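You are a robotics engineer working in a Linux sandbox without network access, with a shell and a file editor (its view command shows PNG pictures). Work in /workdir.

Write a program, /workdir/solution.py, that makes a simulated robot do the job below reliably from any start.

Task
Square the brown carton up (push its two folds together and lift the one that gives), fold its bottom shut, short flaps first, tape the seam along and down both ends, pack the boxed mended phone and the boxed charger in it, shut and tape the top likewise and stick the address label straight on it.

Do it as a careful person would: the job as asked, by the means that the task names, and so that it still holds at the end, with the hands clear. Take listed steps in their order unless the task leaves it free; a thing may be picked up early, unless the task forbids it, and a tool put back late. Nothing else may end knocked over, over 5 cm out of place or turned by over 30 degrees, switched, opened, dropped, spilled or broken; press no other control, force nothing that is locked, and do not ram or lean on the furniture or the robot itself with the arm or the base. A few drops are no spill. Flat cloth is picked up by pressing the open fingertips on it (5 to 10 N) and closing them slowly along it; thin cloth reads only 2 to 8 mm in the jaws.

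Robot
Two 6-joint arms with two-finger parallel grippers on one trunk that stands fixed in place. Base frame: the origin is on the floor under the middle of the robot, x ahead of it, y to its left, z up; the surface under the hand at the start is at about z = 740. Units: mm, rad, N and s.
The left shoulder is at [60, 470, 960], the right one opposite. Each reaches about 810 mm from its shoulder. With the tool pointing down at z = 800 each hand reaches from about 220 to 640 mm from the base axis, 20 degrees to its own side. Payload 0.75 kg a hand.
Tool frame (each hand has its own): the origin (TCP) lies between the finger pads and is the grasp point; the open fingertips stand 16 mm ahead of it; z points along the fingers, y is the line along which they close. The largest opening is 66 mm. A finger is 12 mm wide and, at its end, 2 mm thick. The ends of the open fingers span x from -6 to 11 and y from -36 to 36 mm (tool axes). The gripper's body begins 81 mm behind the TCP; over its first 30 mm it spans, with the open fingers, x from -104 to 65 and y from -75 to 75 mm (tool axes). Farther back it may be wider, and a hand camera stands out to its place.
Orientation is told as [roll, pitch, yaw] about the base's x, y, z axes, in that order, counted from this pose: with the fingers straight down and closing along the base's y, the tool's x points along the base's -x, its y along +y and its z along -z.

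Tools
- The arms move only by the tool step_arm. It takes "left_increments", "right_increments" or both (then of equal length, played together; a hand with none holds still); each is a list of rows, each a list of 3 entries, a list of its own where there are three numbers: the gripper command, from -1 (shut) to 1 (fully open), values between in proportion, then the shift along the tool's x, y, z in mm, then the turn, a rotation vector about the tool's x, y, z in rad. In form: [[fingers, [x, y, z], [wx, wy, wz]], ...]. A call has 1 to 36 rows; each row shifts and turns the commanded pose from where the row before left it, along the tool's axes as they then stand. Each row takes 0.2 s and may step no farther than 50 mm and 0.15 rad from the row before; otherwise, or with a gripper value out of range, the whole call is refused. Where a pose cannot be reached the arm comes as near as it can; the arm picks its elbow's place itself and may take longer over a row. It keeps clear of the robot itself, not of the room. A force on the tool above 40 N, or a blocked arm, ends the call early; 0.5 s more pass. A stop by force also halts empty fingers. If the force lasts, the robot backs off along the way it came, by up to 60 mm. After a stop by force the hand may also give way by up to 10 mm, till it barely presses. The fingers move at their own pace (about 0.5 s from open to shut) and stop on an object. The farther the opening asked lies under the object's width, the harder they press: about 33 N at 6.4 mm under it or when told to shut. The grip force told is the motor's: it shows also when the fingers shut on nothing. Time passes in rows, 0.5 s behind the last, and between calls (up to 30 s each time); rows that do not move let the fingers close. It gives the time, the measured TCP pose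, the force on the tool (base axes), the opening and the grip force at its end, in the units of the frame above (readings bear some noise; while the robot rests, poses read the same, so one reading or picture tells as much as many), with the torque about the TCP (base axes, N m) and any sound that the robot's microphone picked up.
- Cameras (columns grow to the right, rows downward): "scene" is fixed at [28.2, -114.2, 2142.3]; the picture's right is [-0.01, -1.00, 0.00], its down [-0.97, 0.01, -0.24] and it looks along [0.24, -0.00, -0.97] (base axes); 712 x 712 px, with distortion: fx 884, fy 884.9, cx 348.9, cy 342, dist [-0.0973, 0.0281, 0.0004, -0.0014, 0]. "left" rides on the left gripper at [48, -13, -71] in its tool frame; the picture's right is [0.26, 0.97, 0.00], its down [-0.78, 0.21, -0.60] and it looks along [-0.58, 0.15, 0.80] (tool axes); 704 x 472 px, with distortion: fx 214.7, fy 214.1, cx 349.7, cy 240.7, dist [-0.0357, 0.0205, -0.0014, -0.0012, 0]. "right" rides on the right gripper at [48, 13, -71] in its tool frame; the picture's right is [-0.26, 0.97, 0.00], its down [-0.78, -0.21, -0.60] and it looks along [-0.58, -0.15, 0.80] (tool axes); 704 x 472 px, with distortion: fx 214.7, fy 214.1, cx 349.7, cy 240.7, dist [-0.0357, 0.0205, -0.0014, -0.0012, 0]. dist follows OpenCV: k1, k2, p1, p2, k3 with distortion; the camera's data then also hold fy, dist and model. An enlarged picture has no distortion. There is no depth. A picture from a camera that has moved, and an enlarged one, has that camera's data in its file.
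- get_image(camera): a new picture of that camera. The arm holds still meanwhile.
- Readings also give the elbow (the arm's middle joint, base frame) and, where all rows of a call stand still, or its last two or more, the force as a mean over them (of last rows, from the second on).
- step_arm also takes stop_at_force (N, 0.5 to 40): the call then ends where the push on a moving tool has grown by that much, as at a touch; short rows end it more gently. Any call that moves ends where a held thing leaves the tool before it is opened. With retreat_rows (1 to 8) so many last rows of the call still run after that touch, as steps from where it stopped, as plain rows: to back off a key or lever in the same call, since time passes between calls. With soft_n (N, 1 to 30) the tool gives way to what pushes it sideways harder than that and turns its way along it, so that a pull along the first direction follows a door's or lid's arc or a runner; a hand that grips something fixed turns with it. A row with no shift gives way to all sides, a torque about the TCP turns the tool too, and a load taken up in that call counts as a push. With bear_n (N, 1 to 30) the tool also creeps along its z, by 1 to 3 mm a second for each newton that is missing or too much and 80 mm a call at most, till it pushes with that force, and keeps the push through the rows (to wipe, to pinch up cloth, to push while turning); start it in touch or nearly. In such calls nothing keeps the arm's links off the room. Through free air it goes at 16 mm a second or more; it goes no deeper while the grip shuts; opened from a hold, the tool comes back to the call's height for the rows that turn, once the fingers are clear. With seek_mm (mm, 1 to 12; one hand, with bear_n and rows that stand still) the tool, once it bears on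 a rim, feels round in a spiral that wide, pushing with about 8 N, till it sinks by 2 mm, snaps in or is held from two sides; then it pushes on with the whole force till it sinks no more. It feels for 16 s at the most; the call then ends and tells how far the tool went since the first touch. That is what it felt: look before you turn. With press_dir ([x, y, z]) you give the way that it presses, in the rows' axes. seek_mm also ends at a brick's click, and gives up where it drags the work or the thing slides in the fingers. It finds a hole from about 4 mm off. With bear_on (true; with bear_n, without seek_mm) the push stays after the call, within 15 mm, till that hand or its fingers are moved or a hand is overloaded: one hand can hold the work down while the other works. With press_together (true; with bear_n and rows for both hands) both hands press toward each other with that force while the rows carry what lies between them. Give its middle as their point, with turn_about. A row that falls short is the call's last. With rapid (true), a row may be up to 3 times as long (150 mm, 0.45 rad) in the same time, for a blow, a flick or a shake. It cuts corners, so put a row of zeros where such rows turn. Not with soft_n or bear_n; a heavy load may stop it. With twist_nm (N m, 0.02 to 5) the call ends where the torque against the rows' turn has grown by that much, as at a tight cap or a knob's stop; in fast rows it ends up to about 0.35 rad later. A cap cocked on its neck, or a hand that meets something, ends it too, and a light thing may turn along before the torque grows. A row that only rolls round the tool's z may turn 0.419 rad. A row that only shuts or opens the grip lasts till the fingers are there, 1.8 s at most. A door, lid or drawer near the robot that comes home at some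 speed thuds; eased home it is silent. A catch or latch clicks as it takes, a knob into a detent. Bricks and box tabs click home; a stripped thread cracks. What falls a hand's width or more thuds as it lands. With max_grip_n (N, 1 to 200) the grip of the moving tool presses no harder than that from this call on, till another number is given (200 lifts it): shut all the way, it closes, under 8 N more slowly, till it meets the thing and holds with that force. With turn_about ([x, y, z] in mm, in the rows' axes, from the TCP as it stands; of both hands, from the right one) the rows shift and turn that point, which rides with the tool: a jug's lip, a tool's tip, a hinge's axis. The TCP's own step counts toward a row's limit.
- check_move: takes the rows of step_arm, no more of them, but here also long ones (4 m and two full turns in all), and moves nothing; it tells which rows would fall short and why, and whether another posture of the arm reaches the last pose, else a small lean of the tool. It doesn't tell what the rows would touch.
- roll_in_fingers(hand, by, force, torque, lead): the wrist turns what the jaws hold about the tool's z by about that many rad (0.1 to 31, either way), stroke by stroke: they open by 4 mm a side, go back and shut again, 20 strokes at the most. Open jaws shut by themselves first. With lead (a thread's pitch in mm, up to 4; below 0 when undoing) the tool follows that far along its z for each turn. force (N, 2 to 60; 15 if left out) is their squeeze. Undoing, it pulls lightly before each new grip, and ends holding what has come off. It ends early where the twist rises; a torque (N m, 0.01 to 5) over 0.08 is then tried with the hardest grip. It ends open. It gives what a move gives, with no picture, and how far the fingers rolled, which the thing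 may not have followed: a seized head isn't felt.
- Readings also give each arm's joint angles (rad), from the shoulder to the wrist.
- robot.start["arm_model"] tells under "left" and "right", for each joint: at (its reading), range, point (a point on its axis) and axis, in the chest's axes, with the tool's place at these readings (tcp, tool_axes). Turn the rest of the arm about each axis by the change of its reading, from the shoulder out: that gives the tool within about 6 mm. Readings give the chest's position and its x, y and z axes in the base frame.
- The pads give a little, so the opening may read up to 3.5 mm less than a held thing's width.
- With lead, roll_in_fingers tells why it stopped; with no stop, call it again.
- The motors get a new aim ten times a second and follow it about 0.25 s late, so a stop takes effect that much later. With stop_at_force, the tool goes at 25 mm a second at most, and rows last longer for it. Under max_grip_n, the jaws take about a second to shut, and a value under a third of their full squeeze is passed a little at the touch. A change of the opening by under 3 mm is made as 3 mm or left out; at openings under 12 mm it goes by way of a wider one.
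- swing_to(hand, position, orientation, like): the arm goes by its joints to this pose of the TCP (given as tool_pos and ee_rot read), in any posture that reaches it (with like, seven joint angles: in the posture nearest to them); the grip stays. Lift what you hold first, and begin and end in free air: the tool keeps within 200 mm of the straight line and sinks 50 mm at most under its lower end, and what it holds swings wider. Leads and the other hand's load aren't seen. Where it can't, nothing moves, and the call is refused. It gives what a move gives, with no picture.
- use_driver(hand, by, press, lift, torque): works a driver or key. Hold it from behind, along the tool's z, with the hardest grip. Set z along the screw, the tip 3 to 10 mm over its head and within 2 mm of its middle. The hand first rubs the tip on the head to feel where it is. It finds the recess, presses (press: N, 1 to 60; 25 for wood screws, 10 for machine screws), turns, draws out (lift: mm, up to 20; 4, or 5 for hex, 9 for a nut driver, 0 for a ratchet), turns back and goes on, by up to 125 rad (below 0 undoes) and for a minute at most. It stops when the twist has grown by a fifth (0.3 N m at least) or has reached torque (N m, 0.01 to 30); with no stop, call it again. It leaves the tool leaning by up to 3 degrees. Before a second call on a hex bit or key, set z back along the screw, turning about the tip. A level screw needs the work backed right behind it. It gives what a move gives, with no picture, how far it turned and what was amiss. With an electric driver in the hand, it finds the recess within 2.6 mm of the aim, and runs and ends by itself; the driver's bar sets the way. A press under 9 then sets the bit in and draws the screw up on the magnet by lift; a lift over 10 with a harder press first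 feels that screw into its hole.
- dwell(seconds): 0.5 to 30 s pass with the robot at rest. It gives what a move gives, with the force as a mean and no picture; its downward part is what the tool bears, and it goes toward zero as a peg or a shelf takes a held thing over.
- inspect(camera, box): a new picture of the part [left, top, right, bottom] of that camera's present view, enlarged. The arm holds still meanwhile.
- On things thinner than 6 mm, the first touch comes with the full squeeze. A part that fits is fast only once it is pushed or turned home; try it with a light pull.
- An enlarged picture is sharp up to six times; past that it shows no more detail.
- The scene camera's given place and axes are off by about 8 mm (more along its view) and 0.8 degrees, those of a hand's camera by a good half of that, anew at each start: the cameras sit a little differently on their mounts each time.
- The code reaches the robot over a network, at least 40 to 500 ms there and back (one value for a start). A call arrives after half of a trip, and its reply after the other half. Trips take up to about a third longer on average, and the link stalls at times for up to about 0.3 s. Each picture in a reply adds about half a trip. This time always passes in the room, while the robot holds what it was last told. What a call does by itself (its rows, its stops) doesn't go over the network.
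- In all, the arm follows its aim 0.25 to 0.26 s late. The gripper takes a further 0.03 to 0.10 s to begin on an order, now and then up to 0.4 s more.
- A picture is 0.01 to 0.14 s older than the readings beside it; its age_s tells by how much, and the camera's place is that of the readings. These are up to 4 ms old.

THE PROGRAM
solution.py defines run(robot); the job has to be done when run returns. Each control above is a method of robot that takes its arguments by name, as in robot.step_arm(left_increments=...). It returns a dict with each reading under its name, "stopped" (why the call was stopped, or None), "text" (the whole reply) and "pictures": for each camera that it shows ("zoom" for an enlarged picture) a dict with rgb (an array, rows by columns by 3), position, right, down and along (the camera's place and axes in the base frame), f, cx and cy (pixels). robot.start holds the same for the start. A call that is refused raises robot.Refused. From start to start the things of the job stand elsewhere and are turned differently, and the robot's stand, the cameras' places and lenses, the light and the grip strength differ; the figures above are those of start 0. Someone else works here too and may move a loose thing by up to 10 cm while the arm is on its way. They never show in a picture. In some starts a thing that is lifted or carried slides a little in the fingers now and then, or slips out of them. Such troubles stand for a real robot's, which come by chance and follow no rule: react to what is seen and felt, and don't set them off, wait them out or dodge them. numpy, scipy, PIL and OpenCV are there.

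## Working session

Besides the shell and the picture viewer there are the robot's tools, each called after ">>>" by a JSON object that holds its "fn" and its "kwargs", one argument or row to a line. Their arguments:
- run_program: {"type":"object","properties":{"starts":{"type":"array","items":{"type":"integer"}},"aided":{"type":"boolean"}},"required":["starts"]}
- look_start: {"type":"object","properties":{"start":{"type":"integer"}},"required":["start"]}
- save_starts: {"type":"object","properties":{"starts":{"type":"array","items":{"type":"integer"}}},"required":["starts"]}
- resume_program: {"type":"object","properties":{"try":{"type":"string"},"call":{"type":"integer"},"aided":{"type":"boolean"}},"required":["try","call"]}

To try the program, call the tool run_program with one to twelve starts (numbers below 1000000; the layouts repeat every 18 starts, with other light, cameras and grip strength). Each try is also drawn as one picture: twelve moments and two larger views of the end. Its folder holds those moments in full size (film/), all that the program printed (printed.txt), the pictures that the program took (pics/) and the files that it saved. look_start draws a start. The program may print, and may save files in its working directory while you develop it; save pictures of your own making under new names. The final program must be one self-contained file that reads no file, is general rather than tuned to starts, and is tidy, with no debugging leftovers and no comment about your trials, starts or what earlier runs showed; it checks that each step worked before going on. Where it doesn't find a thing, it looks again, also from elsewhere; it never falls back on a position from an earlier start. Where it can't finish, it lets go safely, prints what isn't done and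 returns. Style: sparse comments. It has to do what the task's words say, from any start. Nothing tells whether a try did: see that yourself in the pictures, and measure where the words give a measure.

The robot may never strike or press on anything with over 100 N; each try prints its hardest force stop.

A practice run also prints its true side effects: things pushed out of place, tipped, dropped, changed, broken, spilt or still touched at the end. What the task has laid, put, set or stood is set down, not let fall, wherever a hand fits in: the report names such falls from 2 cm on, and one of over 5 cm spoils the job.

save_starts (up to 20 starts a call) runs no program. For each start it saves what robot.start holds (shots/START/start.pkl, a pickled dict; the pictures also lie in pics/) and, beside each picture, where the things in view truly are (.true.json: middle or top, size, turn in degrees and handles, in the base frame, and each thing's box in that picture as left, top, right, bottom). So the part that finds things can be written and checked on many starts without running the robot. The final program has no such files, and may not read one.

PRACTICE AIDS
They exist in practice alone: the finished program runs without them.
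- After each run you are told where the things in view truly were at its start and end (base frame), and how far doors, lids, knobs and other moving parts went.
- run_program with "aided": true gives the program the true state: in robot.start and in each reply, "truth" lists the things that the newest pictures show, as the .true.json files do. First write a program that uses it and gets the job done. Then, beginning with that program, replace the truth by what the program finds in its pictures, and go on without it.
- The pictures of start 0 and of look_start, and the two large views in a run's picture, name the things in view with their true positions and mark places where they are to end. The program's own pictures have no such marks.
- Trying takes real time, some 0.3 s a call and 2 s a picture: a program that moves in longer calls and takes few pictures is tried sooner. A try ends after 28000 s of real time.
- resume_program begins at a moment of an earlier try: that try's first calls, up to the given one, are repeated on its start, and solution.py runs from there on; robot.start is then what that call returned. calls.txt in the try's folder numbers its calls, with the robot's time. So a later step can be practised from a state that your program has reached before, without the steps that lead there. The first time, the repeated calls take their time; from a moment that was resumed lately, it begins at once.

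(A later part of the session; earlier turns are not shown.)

```bash
cd /workdir && for f in plan cal known h s1 s3 s4 s5; do echo "#### $f"; cat dev/$f.py; done
```

```text
#### plan
def balls(gap):
    fingers=[(0,s*(gap/2+y),z,r) for s in(-1,1) for y,z,r in((1,10,7),(5,-5,12),(9,-25,19),(13,-50,27))]
    return np.array(fingers+[(0,y,-88,24) for y in(-58,-30,0,30,58)]+[(42,0,-84,30),(-87,0,-116,38),(-45,0,-120,32)]+[(0,0,z,42) for z in(-125,-160,-200)],float)
def body(a,q):
    p,R,P,A=fk(a.h,q+a.y[:6],True);B=balls(33*(a.grip+1) if a.load is None else 50)
    if a.load is not None: B=np.vstack([B,a.load])
    t=np.linspace(0,.86,7)[:,None]
    return np.vstack([B[:,:3]@R.T+p,P[2]+(P[3]-P[2])*t,P[1]+(P[2]-P[1])*t[3:]])+a.y[12:],np.r_[B[:,3],np.full(7,38),np.full(4,45)]
def room(g,h):
    a=g.arm[h];C2,r2=body(*[(b,b.qd) for b in g.arm.values() if b is not a][0]);c,R,half=(np.array(k) for k in zip(*g.boxes.values()))
    def clear(q):
        C,r=body(a,q);d=np.abs(np.einsum('bni,bij->bnj',C-c[:,None],R))-half[:,None]
        things=(np.linalg.norm(np.maximum(d,0),axis=2)+np.minimum(d.max(2),0)-r).min(1)
        return np.r_[things,(np.linalg.norm(C[:,None]-C2,axis=2)-r[:,None]-r2).min()]
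    return clear
def route(g,h,goal,margin=30):
    a=g.arm[h];clear=room(g,h);start=a.qd;ends=[(q,np.minimum(clear(q)-3,margin)) for q in(start,goal)];W=V(550,500,400,150,220,110)
    def free(p,q):
        n=int(np.linalg.norm((q-p)*W)/14)+2
        for t in np.random.permutation(np.linspace(0,1,n)):
            x=p+(q-p)*t;need=np.minimum(margin,np.min([m+.15*np.linalg.norm((x-e)*W) for e,m in ends],0))
            if (clear(x)<need).any(): return False
        return True
    if free(start,goal): return [goal]
    rng=np.random.default_rng(0);best=None
    def lifted(q):
        p,R=a.fk(q);return a.ik(p+rng.normal(0,50,3)+Z*rng.uniform(0,130)-R[:,2]*rng.uniform(0,90),R,q)
    def valid(q): return (q>LO+.05).all() and (q<HI-.05).all() and q[2]>.36 and abs(q[4])>.3
    trees=[[(start,[])],[(goal,[goal])]];found=[]
    for i in range(1500):
        k=i%2;base,way=trees[k][rng.integers(len(trees[k]))]
        q=lifted(base) if rng.random()<.5 else base+((goal,start)[k]-base)*rng.random()+rng.normal(0,130,6)/W
        if not valid(q) or not free(base,q): continue
        way=way+[q] if k==0 else [q]+way;trees[k].append((q,way))
        other,rest=min(trees[1-k],key=lambda n:np.linalg.norm((n[0]-q)*W))
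        if free(q,other):
            found.append(way+rest if k==0 else rest+way)
            if len(found)>2: break
        if found and i>200: break
    if not found: raise Failed(f'no free way for the {h} arm')
    way=min(found,key=lambda w:np.linalg.norm(np.diff([start]+w,axis=0)*W,axis=1).sum());out=[];q=start
    while way:
        k=next(k for k in range(len(way)-1,-1,-1) if k==0 or free(q,way[k]));q=way[k];out.append(q);way=way[k+1:]
    return out
def swing_q(g,h,q): g.swing(h,*g.arm[h].fk(q),like=q)
def travel(g,h,goal):
    a=g.arm[h]
    for q in route(g,h,goal):
        p=a.qd
        if p[4]*q[4]<0:
            t0,t1=np.clip(sorted((V(-.25,.25)-p[4])/(q[4]-p[4])),0,1)
            if t0>0: joints(g,{h:p+(q-p)*t0})
            swing_q(g,h,p+(q-p)*t1)
        joints(g,{h:q})
    swing_q(g,h,goal)
def enter(g,h,way):
    a=g.arm[h];q=a.posture(way);m=a.margin(way,q)
    if m<.1: print('margin',h,round(m,2),q.round(2).tolist())
    if m<0: raise Failed(f'the {h} arm cannot reach')
    travel(g,h,q)
Rig.enter=enter;Arm.load=None
def world(g,carton=None):
    T=g.seen;B={'platform':(V(-200,0,783),np.eye(3),V(377,700,50)),'table':(V(500,0,640),np.eye(3),V(900,1500,100))}
    for k in ('label feeder','red tape gun','boxed mended phone','boxed charger'):
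        if k in T: B[k.split()[-1]]=(V(*T[k]['centre']),rot(Z,T[k]['yaw']),V(*T[k]['size'])/2)
    if 'leaflet' in T: t=T['leaflet'];B['leaflet']=(V(*t['centre']),rot(Z,t['yaw'])@rot(X,-36),V(210,4,164))
    if carton:
        M,u,top=carton;B['carton']=(V(M[0],M[1],740),np.c_[u,np.cross(Z,u),Z],V(116,81,top-740))
    g.boxes=B
#### cal
from scipy.optimize import least_squares
class Cam:
    def __init__(s,P):
        s.rgb=P['rgb'];s.c=V(*P['position'])
        u,_,vt=np.linalg.svd(np.c_[P['right'],P['down'],P['along']]);s.R=u@vt
        s.K=np.array([[P['f'],0,P['cx']],[0,P.get('fy',P['f']),P['cy']],[0,0,1.]]);s.dist=V(*P.get('dist',[0]*5))
    def project(s,pts):
        d=(np.asarray(pts,float)-s.c)@s.R;z=np.maximum(d[...,2],1e-3)
        x,y=np.clip(d[...,0]/z,-3,3),np.clip(d[...,1]/z,-3,3);k1,k2,p1,p2,k3=s.dist;r=x*x+y*y;k=1+r*(k1+r*(k2+r*k3))
        return np.stack([s.K[0,0]*(x*k+2*p1*x*y+p2*(r+2*x*x))+s.K[0,2],s.K[1,1]*(y*k+p1*(r+2*y*y)+2*p2*x*y)+s.K[1,2]],-1)
    def sheet(s,o,a,b,size):
        i,j=np.meshgrid(np.arange(size[0]),np.arange(size[1]))
        uv=(s.project(o+i[...,None]*a+j[...,None]*b)+PIX).astype(np.float32);H,W=s.rgb.shape[:2]
        ok=(uv[...,0]>0)&(uv[...,1]>0)&(uv[...,0]<W-1)&(uv[...,1]<H-1)
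        return cv2.remap(s.rgb,uv[...,0],uv[...,1],cv2.INTER_CUBIC,borderMode=cv2.BORDER_REPLICATE),ok
PIX=-0.5
AT={'left':0,'right':15,'scene':30}
SHEETS=[(V(780,650,785),V(0,-1.1,0),V(-1.1,0,0),(1300,600)),(V(790,150,1060),V(0,-1.1,0),V(-.45,0,-1),(720,340))]
def features(cam):
    sift=cv2.SIFT_create(1200,contrastThreshold=.02);out=[]
    for o,a,b,size in SHEETS:
        im,ok=cam.sheet(o,a,b,size);im=cv2.cvtColor(im,cv2.COLOR_RGB2GRAY)
        ok=cv2.erode(ok.astype(np.uint8),np.ones((9,9)))
        kp={(round(k.pt[0]),round(k.pt[1])):k for k in sift.detect(im,ok) if k.size<14}
        kp=[cv2.KeyPoint(*k.pt,k.size,0,k.response,k.octave) for k in kp.values()]
        if len(kp)<5: out.append(None);continue
        kp,des=sift.compute(im,kp);xy=np.array([k.pt for k in kp])-.25
        d=(o+xy[:,:1]*a+xy[:,1:]*b-cam.c)@cam.R;des=np.sqrt(des/des.sum(1,keepdims=True))
        out.append((d/np.linalg.norm(d,axis=1,keepdims=True),des))
    return out
def meet(c1,d1,c2,d2):
    n=np.cross(d1,d2);nn=np.maximum((n*n).sum(-1),1e-9);b=c2-c1
    t1=(np.cross(b,d2)*n).sum(-1)/nn;t2=(np.cross(b,d1)*n).sum(-1)/nn
    return (b*n).sum(-1)/np.sqrt(nn),t1,t2,np.sqrt(nn)
def calibrate(views):
    cams=[v[0] for v in views];F=[features(c) for c in cams];M=[]
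    for i in range(len(views)):
        for j in range(i):
            if views[i][1]==views[j][1]=='scene': continue
            for A,B in zip(F[i],F[j]):
                if A is None or B is None: continue
                S=A[1]@B[1].T;b=S.argmax(1);top=np.sqrt(np.maximum(2-2*np.sort(S,1)[:,-2:],0));a=np.arange(len(b))
                ok=(top[:,1]<.8*top[:,0])&(S.argmax(0)[b]==a)&(top[:,1]<.5)
                gap,t1,t2,sn=meet(cams[i].c,A[0]@cams[i].R.T,cams[j].c,B[0][b]@cams[j].R.T)
                z=cams[i].c[2]+t1*(A[0]@cams[i].R.T)[:,2]
                ok&=(abs(gap)<70)&(t1>90)&(t2>90)&(z>600)&(z<1150)&(sn>.15)
                k=np.flatnonzero(ok)
                if len(k)>=4: M+=[(i,j,*A[0][m],*B[0][b[m]]) for m in k[np.argsort(top[k,1])][:60]]
    M=np.array(M);I,J=M[:,0].astype(int),M[:,1].astype(int);f=V(*[min(c.K[0,0],2000) for c in cams])
    def poses(x):
        out=[]
        for cam,h,q in views:
            y=x[AT[h]:]
            out.append(corrected(cam,h,q,y))
        return np.array([o[0] for o in out]),np.array([o[1] for o in out])
    def gaps(x):
        C,R=poses(x)
        gap,t1,t2,_=meet(C[I],np.einsum('nij,nj->ni',R[I],M[:,2:5]),C[J],np.einsum('nij,nj->ni',R[J],M[:,5:8]))
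        return gap,np.sqrt((t1/f[I])**2+(t2/f[J])**2+1)
    prior=np.r_[np.tile([.02,.01,.01,.05,.03,.03]+[3,3,7]+[.006]*3+[4,4,1.5],2),[8]*3,[.012]*3];x=np.zeros(36)
    for scale in (12,6,3,1.5,1,.6,.4,.4,.4):
        gap,sig=gaps(x);w=1/(1+(gap/sig/scale)**2)/sig/max(scale,1)
        Jm=np.array([(gaps(x+np.eye(36)[k]*prior*.01)[0]-gap)*w/.01 for k in range(36)]).T
        H=Jm.T@Jm+np.eye(36)
        x=x-prior*np.linalg.solve(H,Jm.T@(gap*w)+x/prior)
    gap,sig=gaps(x);good=abs(gap/sig)<1
    return x,dict(n=len(M),good=good.sum(),rms=np.median(abs(gap/sig)),per=[int((good&((I==i)|(J==i))).sum()) for i in range(len(views))],cov=np.linalg.inv(H)*np.outer(prior,prior))
def corrected(cam,h,q,y):
    if h=='scene': return cam.c+y[:3],cam.R@Rot.from_rotvec(y[3:6]).as_matrix()
    p0,Ra=fk(h,q);p,R=fk(h,q+y[:6])
    return p+y[12:15]+R@(Ra.T@(cam.c-p0)+y[6:9]),R@Ra.T@cam.R@Rot.from_rotvec(y[9:12]).as_matrix()
#### known
KNOWN={
10:np.array([0.00869, -0.00995, 0.00824, -0.04107, -0.04091, 0.04419, 4.75912, -1.1439, -2.33097, -0.00723, -0.00615, -0.00221, -4.50362, 2.5909, 3.36517, 0.01065, -0.00509, -0.00379, -0.0467, -0.00261, 0.00712, 2.15708, -1.03749, -1.30697, -0.00026, -0.00412, -0.0017, -4.31698, 3.35385, -2.91298, -0.71759, 3.22099, -12.86229, -0.00491, -0.00178, 0.00871]),
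15:np.array([-0.01191, 0.00287, -0.00103, 0.01271, -0.01799, -0.01928, 3.62758, -0.80503, -13.26663, -0.0036, -0.00734, -0.00661, -0.36262, 3.58476, -0.07997, -0.02486, -0.00106, 0.00559, 0.04995, 0.01203, -0.00118, 0.11084, 0.96317, -6.63443, -0.0033, 0.00284, 0.00176, 0.6862, 2.87365, -0.10709, 0.5057, 10.16635, 5.32093, 0.00917, -0.00774, -0.00432]),
17:np.array([-0.00032, -0.00306, 0.00055, -0.01295, -0.01138, -0.02304, 0.48394, 1.38563, -8.25745, -0.00421, -0.0058, -0.0062, -2.05721, 2.35972, 0.13055, 0.00564, 0.0042, -0.0012, -0.02922, -0.01375, -0.00101, -2.88253, -0.18394, 6.87898, 0.00106, -0.00472, -0.00346, -5.49802, 3.09492, 0.34005, 2.32092, 1.58146, -13.38594, -0.00052, 0.00619, -0.01414]),
}
#### h
class Counted:
    def __init__(s,robot,n): s.r=robot;s.n=n;s.start=robot.start;s.Refused=robot.Refused
    def __getattr__(s,k):
        f=getattr(s.r,k)
        def call(**kw):
            s.n+=1;return f(**kw)
        return call
def run(robot):
    import base64
    todo=list(STEPS)
    if RESUME:
        name,n,st=pickle.loads(base64.b64decode(RESUME));g=Rig.__new__(Rig);g.__dict__.update(st)
        g.arm={h:Arm(h) for h in SH}
        for h in SH: g.arm[h].__dict__.update(st['arm'][h])
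        g.robot=Counted(robot,n);todo=todo[[f.__name__ for f in todo].index(name):] if name!='end' else AFTER
        g.pic()
    else: g=Rig(Counted(robot,0))
    def mark(name):
        st={k:v for k,v in g.__dict__.items() if k not in('robot','last','scene')};st['arm']={h:a.__dict__ for h,a in g.arm.items()}
        pickle.dump((name,g.robot.n,st),open(f'mark_{name}.pkl','wb'))
    try:
        for f in todo: mark(f.__name__);f(g)
    except Failed as e: print('FAILED',e)
    mark('end')
#### s1
def setup(g):
    g.setcal(KNOWN[17]);g.pic()
    for h in SH: g.sync(h)
def shove(g,name,goal):
    for attempt in range(3):
        t=g.seen[name];c=V(*t['centre']);d=rot(Z,t['yaw'])@X;n=np.cross(Z,d)
        if np.linalg.norm(c[:2]-goal)<20: return
        R=min((aim(-Z,n),aim(-Z,-n)),key=lambda R:abs(g.arm['left'].ik(c,R,V(0,0,1,0,1,0))[5]))
        c[2]+=t['size'][2]/2-8
        g.go('left',(c+Z*100,R,1));g.sync('left');g.pic('left')
        if np.linalg.norm(V(*g.seen[name]['centre'])[:2]-c[:2])>4: continue
        g.go('left',(c,),step=15);g.fingers('left',-1,max_grip_n=30)
        g.go('left',(c+Z*60,),(V(*goal,c[2]+60),aim(-Z,Y)),(V(*goal,c[2]+1),),step=20);g.fingers('left',1,max_grip_n=200);g.go('left',(g.arm['left'].des[0]+Z*100,));g.sync('left');g.pic()
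def clear(g):
    shove(g,'boxed mended phone',(275,215));shove(g,'boxed charger',(400,220))
    drag(g,(365,-120),-90)
def square(g):
    g.pic();c,u,v=frame(g);A=c-u*110
    def to(f,*ps,step=8):
        P=[f(*p) for p in ps];g.both([p[0] for p in P],[p[1] for p in P],step=step)
    def notch(th,pre,tl,tr):
        k=A+u*(220+150*np.cos(np.radians(th)))+Z*(150*np.sin(np.radians(th))+5);RR=aim(lean(-u,tr),-u)
        return at(A+u*(pre*.4-2),aim(lean(u,tl),-u),-1),at(k-u*(pre*.6-2)+RR[:,1]*33,RR,1)
    l,r=notch(2,-20,28,12)
    g.both([(l[0]+Z*100,*l[1:]),(l[0]+Z*20,*l[1:])],[(r[0]+Z*60,*r[1:]),(r[0]+Z*20,*r[1:])])
    to(notch,(2,-20,28,12),(2,-4,28,12),step=6);to(notch,(2,14,28,12),(2,28,28,12),step=4)
    to(notch,(7,28,28,12),(14,28,28,14),(22,24,28,16),(30,20,28,18),(40,14,28,20),(50,10,28,22),(60,7,30,25),(70,6,32,25),(80,5,35,25));g.say('80','left','right')
    to(notch,(70,3,35,25),(60,2,35,25),(50,0,35,25));g.say('50','left','right')
    to(notch,(40,-1,35,25),(30,-4,35,25));g.say('30','left','right')
    a=g.arm['right'];g.go('right',(a.des[0]+u*40+Z*15,));g.say('free','left','right')
    th0=g.truth['left wall']['now'];c,u,v=frame(g);A=c-u*110
    def top(th): t=np.radians(th);return A+u*(220+150*np.cos(t))+Z*(7.2+150*np.sin(t))
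    def straddle(th,pre,lift=4):
        t=np.radians(th);RR=aim(lean(-u,30),-u);z=7.2+150*np.sin(t)+lift-33
        cu,cz=220+150*np.cos(t)+3.6*np.sin(t),3.6+150*np.sin(t)-3.6*np.cos(t)
        tu=max(cu-(cz-z)*np.tan(np.radians(30)),220+3.6/np.sin(t)+(z-3.6)/np.tan(t))
        return at(A+u*(pre*.4-2),aim(lean(u,38),-u),-1),at(A+u*(tu-pre*.6)+Z*z+RR[:,1]*33,RR,1)
    to(straddle,(th0,-30,15),(th0,-20),(th0,2))
    to(straddle,*[(t,4) for t in np.linspace(th0,86,8)[1:]]);g.say('86','left','right')
    lead=g.tip('right')+a.R[:,1]*33;c,u,v=frame(g);A=c-u*110;th=g.truth['left wall']['now'];k=(top(th)-lead)@u
    def P(th,press,tr=4):
        RR=aim(lean(-u,tr),-u);return at(top(th)-u*k-Z*press-RR[:,1]*33,RR,1)
    g.go('right',P(th,4,30),P(th,4,15),P(th,4),step=4,turn=.06);g.say('top','left','right')
    l=g.arm['left'];g.go('left',(l.des[0]-u*20+Z*5,),(l.des[0]-u*120+Z*150,));g.say('left off','right')
    for m in (118,126,134):
        g.go('right',*[P(t,4) for t in np.linspace(th,m,10)],step=8);g.say(f'to{m}','right')
        g.go('right',*[P(t,1) for t in np.linspace(m,95,6)],P(92,-15),step=8);g.say('  off','right')
        c,u,v=frame(g);A=c-u*110;th=g.truth['left wall']['now']
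        g.go('right',P(th,-15),P(th,4),step=6) if m<134 else 0
    g.go('right',(a.des[0]+Z*60,))
def flaps(g):
    g.pic();c,u,v=frame(g);th=np.radians(g.truth['left wall']['now']);H=c+u*150*np.cos(th)+Z*(3.6+150*np.sin(th))-v*50.5
    g.fingers('right',-1)
    def P(a,r=45):
        t=np.radians(a);R=aim(lean(v,min(a,45)*.8),-u);return at(H+(-v*np.cos(t)-Z*np.sin(t))*r+(Z*np.cos(t)-v*np.sin(t))*5,R,-1)
    for m in (30,60,90,110):
        g.go('right',(P(0)[0]+Z*30,P(0)[1]),*[P(a) for a in range(0,m+1,10)],step=10);g.say(f'flap{m}','right')
        g.go('right',*[P(a) for a in range(m,-11,-10)],step=10);g.say('   off','right')
STEPS=[setup,clear,square,flaps]
#### s3
def dwell(g,s): g.read(g.robot.dwell(seconds=s))
def square(g):
    g.pic();c,u,v=frame(g);A=c-u*110;a=g.arm['right']
    def to(f,*ps,step=8,**kw):
        P=[f(*p) for p in ps];g.both([p[0] for p in P],[p[1] for p in P],step=step,**kw)
    def arc(th): t=np.radians(th);return A+u*(220+150*np.cos(t))+Z*150*np.sin(t)
    def notch(th,pre,tl,tr):
        RR=aim(lean(-u,tr),-u)
        return at(A+u*(pre*.4-2),aim(lean(u,tl),-u),-1),at(arc(th)+Z*5-u*(pre*.6-2)+RR[:,1]*33,RR,1)
    l,r=notch(2,-20,28,12)
    g.both([(l[0]+Z*100,*l[1:]),(l[0]+Z*20,*l[1:])],[(r[0]+Z*60,*r[1:]),(r[0]+Z*20,*r[1:])])
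    to(notch,(2,-20,28,12),(2,-4,28,12),step=6);to(notch,(2,14,28,12),(2,28,28,12),step=4)
    to(notch,(7,28,28,12),(14,28,28,14),(22,24,28,16),(30,20,28,16),(40,14,28,16),(50,10,30,16),(60,7,33,14),(70,6,38,12),(80,5,42,10),(88,5,45,8));g.say('88','left','right')
    def P(th,press,tr=-12):
        RR=aim(lean(-u,tr),-u);return at(arc(th)-u*67+Z*(7.2-press)-RR[:,1]*33,RR,1)
    g.go('right',P(88,3,0),P(88,7,-5),P(88,8),step=4,turn=.04);g.say('top','left','right')
    l=g.arm['left'];g.go('left',(l.des[0]-u*20+Z*5,),(l.des[0]-u*120+Z*150,));g.say('left off','right');th=88
    g.go('right',*[P(t,8) for t in np.linspace(th,131,10)],step=8);g.say(f'to131','right')
    dwell(g,25);g.pic();g.say('held','right')
    g.go('right',*[P(t,3) for t in np.linspace(131,100,6)],step=8);g.say('  100','right')
    g.go('right',P(92,0),P(88,-15),step=5);g.say('  off','right')
    g.go('right',(a.des[0]+Z*60,))
    for s in (2,10): dwell(g,s);g.pic();g.say('rest')
def chuck(M,u,d,e,gap,tau=35):
    out=[]
    for s in (-1,1):
        z=-s*u*np.cos(np.radians(tau))-e*np.sin(np.radians(tau));R=aim(z,d)
        if R[:,0]@e>0: R=aim(z,-d)
        out.append(at(M+s*u*(113.6+gap+6*np.sin(np.radians(tau))),R,1))
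    return out
def pair(g,P,**kw): return g.both([p[0] for p in P],[p[1] for p in P],**kw)
def stand(g):
    g.pic();c,u,v=frame(g);th=np.radians(g.truth['left wall']['now']);M=c+u*75*np.cos(th)+Z*78.6
    d=unit(v+Z);e=unit(Z-v);k=Z*15
    l,r=chuck(M+k,u,d,e,35)
    for h,p in (('left',l),('right',r)):
        q=g.arm[h].ik(p[0]+Z*100,p[1],V(0,0,1,0,1,0));print(h,q.round(2).tolist())
        g.swing(h,p[0]+Z*100,p[1],like=q)
    pair(g,[chuck(M+k,u,d,e,35)]);g.say('pre','left','right')
    pair(g,[chuck(M+k,u,d,e,15),chuck(M+k,u,d,e,-5)],step=5);g.say('held','left','right')
    def P(a,h,gap=-5):
        Q=rot(u,-a);return chuck(V(M[0],M[1],740+h)+Q@k,u,Q@d,Q@e,gap)
    pair(g,[P(0,100),P(15,135),P(30,155),P(45,165)],step=15);g.pic();g.say('45','left','right')
    pair(g,[P(60,165),P(75,160),P(90,140)],step=15);g.pic();g.say('90','left','right')
    pair(g,[P(90,126)],step=5);g.say('down','left','right')
    pair(g,[P(90,126,10),P(90,126,40)],step=8);g.pic();g.say('free','left','right')
    pair(g,[P(90,300,100)]);g.pic();g.say('up','left','right');g.zoom(M,200)
    for k,t in g.truth.items(): print(k,t)
STEPS=[square,stand]
#### s4
def chuck(M,u,d,e,gap,tau=10,grip=.3):
    out=[]
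    for s in (-1,1):
        z=-s*u*np.cos(np.radians(tau))-e*np.sin(np.radians(tau));R=aim(z,d)
        if R[:,0]@e>0: R=aim(z,-d)
        out.append(at(M+s*u*(113.6+gap+6*np.sin(np.radians(tau))),R,grip))
    return out
def stand(g):
    g.pic();c,u,v=frame(g);th=np.radians(g.truth['left wall']['now']);M=c+u*75*np.cos(th)+Z*78.6
    d=unit(v+Z);e=unit(Z-v);k=Z*25-v*15
    def P(a,h,gap=-6):
        Q=rot(u,-a);return chuck(V(M[0],M[1],740+h)+Q@k,u,Q@d,Q@e,gap)
    for i,h in enumerate(SH): g.enter(h,[P(*w)[i] for w in ((0,180,35),(0,78),(45,165),(90,126),(90,250,80))])
    pair(g,[chuck(M+k,u,d,e,35),chuck(M+k,u,d,e,10)],step=20);g.say('pre','left','right')
    pair(g,[chuck(M+k,u,d,e,-6)],step=5);g.say('held','left','right')
    pair(g,[P(0,100),P(15,135),P(30,155),P(45,165)],step=15);g.pic();g.say('45','left','right')
    pair(g,[P(60,165),P(75,160),P(90,140)],step=15);g.pic();g.say('90','left','right')
    pair(g,[P(90,126)],step=5);g.say('down','left','right')
    pair(g,[P(90,126,10),P(90,126,40)],step=8);g.pic();g.say('free','left','right')
    pair(g,[P(90,250,80)]);g.pic();g.say('up','left','right');g.zoom(M,200)
    for k,t in g.truth.items():
        if 'wall' in k or 'carton' in k: print(k,t['centre'],t.get('axis'))
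def stood(g):
    g.pic();t=g.truth;n=[k for k in t if k.endswith('wall')][0]
    c=V(*t['brown carton']['centre']);th=np.radians(t['left wall']['now']);p=V(*t['left wall']['centre']);yaw=t['brown carton']['yaw']
    u=rot(Z,yaw)@X;v=np.cross(Z,u);return c+v*76.8*np.sin(th)+u*75*np.cos(th),u,v
def shorts(g):
    M,u,v=stood(g);print(M,u)
    def P(a,r=55,off=0):
        out=[];t=np.radians(a)
        for s in (-1,1):
            o=u*s;H=M+o*110+Z*50.5;R=aim(lean(-o,20),v)
            if R[:,0]@o>0: R=aim(lean(-o,20),-v)
            out.append(at(H+(Z*np.cos(t)-o*np.sin(t))*r+(o*np.cos(t)+Z*np.sin(t))*(3.6+off+6*max(0,np.cos(t))),R,-1))
        return out
    if M[2]<840: raise Failed('not up')
    for i,h in enumerate(SH): g.enter(h,[P(0,130,25)[i],P(90)[i]])
    pair(g,[P(0,55,25)])
    for m in (45,90,120,150):
        pair(g,[P(a) for a in range(0,m+1,10)],step=12);g.say(f'to{m}','left','right')
        pair(g,[P(a) for a in range(m,-1,-15)]+[P(0,55,10)],step=20);g.pic();g.say('   off')
STEPS=[stand,shorts]
#### s5
def cs(deg): return np.cos(np.radians(deg)),np.sin(np.radians(deg))
def hand(z,y,mount):
    R=aim(z,y);return R if R[:,0]@mount<0 else aim(z,-y)
def enter2(g,ways):
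    for i,h in enumerate(SH): g.enter(h,[w[i] for w in ways])
def shorts(g):
    M,u,v=stood(g)
    def P(a,r=42,off=0):
        out=[];c,s=cs(a)
        for o in (-u,u):
            R=rot(np.cross(v,Z),-10*0)@hand(lean(-o,np.interp(a,[0,90,120,150],[32,18,12,2]))+v*.18,u,v)
            out.append(at(M+o*110+Z*47+v*20+(Z*c-o*s)*r+(o*c+Z*s)*(4+off),R,-1))
        return out
    enter2(g,[P(0,130,25),P(90),P(140)])
    pair(g,[P(0,42,25)])
    a0=0
    for m,wait in ((136,0),(136,30),(136,60)):
        pair(g,[P(a) for a in np.linspace(a0,m,12)],step=12);g.say(f'to{m}','left','right')
        for i in range(wait//30): dwell(g,30)
        pair(g,[P(a) for a in np.linspace(m,50,6)],step=20);g.pic();g.say('   off');a0=50
    pair(g,[P(30,120,40)]);g.pic();g.say('up')
def turn(g):
    M,u,v=stood(g);M2=V(385,-30,M[2]);yaw=90-np.degrees(np.arctan2(v[1],v[0]))
    joints(g,{'left':PARK['left']})
    def P(t,h=0,grip=-1):
        w=rot(Z,yaw*t)@v;return (M+(M2-M)*t-w*76.8+Z*(100+h),hand(-Z,w,-np.cross(Z,w)),grip)
    g.enter('right',[P(0,80),P(0),P(.5),P(1)]);g.go('right',P(0,80,0),P(0,0,0));g.fingers('right',-1,max_grip_n=15)
    g.go('right',*[P(t,1) for t in np.linspace(0,1,6)],step=12,turn=.08);g.say('turned','right')
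    g.fingers('right',0,max_grip_n=200);g.go('right',P(1,80,0));g.pic();g.say('off')
def longs(g):
    M,u,v=stood(g)
    def P(a,r=48,off=0):
        out=[];c,s=cs(a)
        for o in (v,-v): out.append(at(M+o*75+Z*50.5+(Z*c-o*s)*r+(o*c+Z*s)*(4+off),hand(lean(-o,42),v,u),-1))
        return out
    enter2(g,[P(0,130,35),P(0),P(90)]);pair(g,[P(0,48,20)])
    for a,b in ((0,20),(20,40),(40,70),(70,97)):
        pair(g,[P(a) for a in np.linspace(a,b,4)],step=8);g.say(f'long{b}','left','right')
    dwell(g,20);pair(g,[P(a) for a in (80,60,40,20)]+[P(10,120,40)],step=15);g.pic();g.say('off');g.zoom(M+Z*50,170)
STEPS=[shorts,turn,longs]
```

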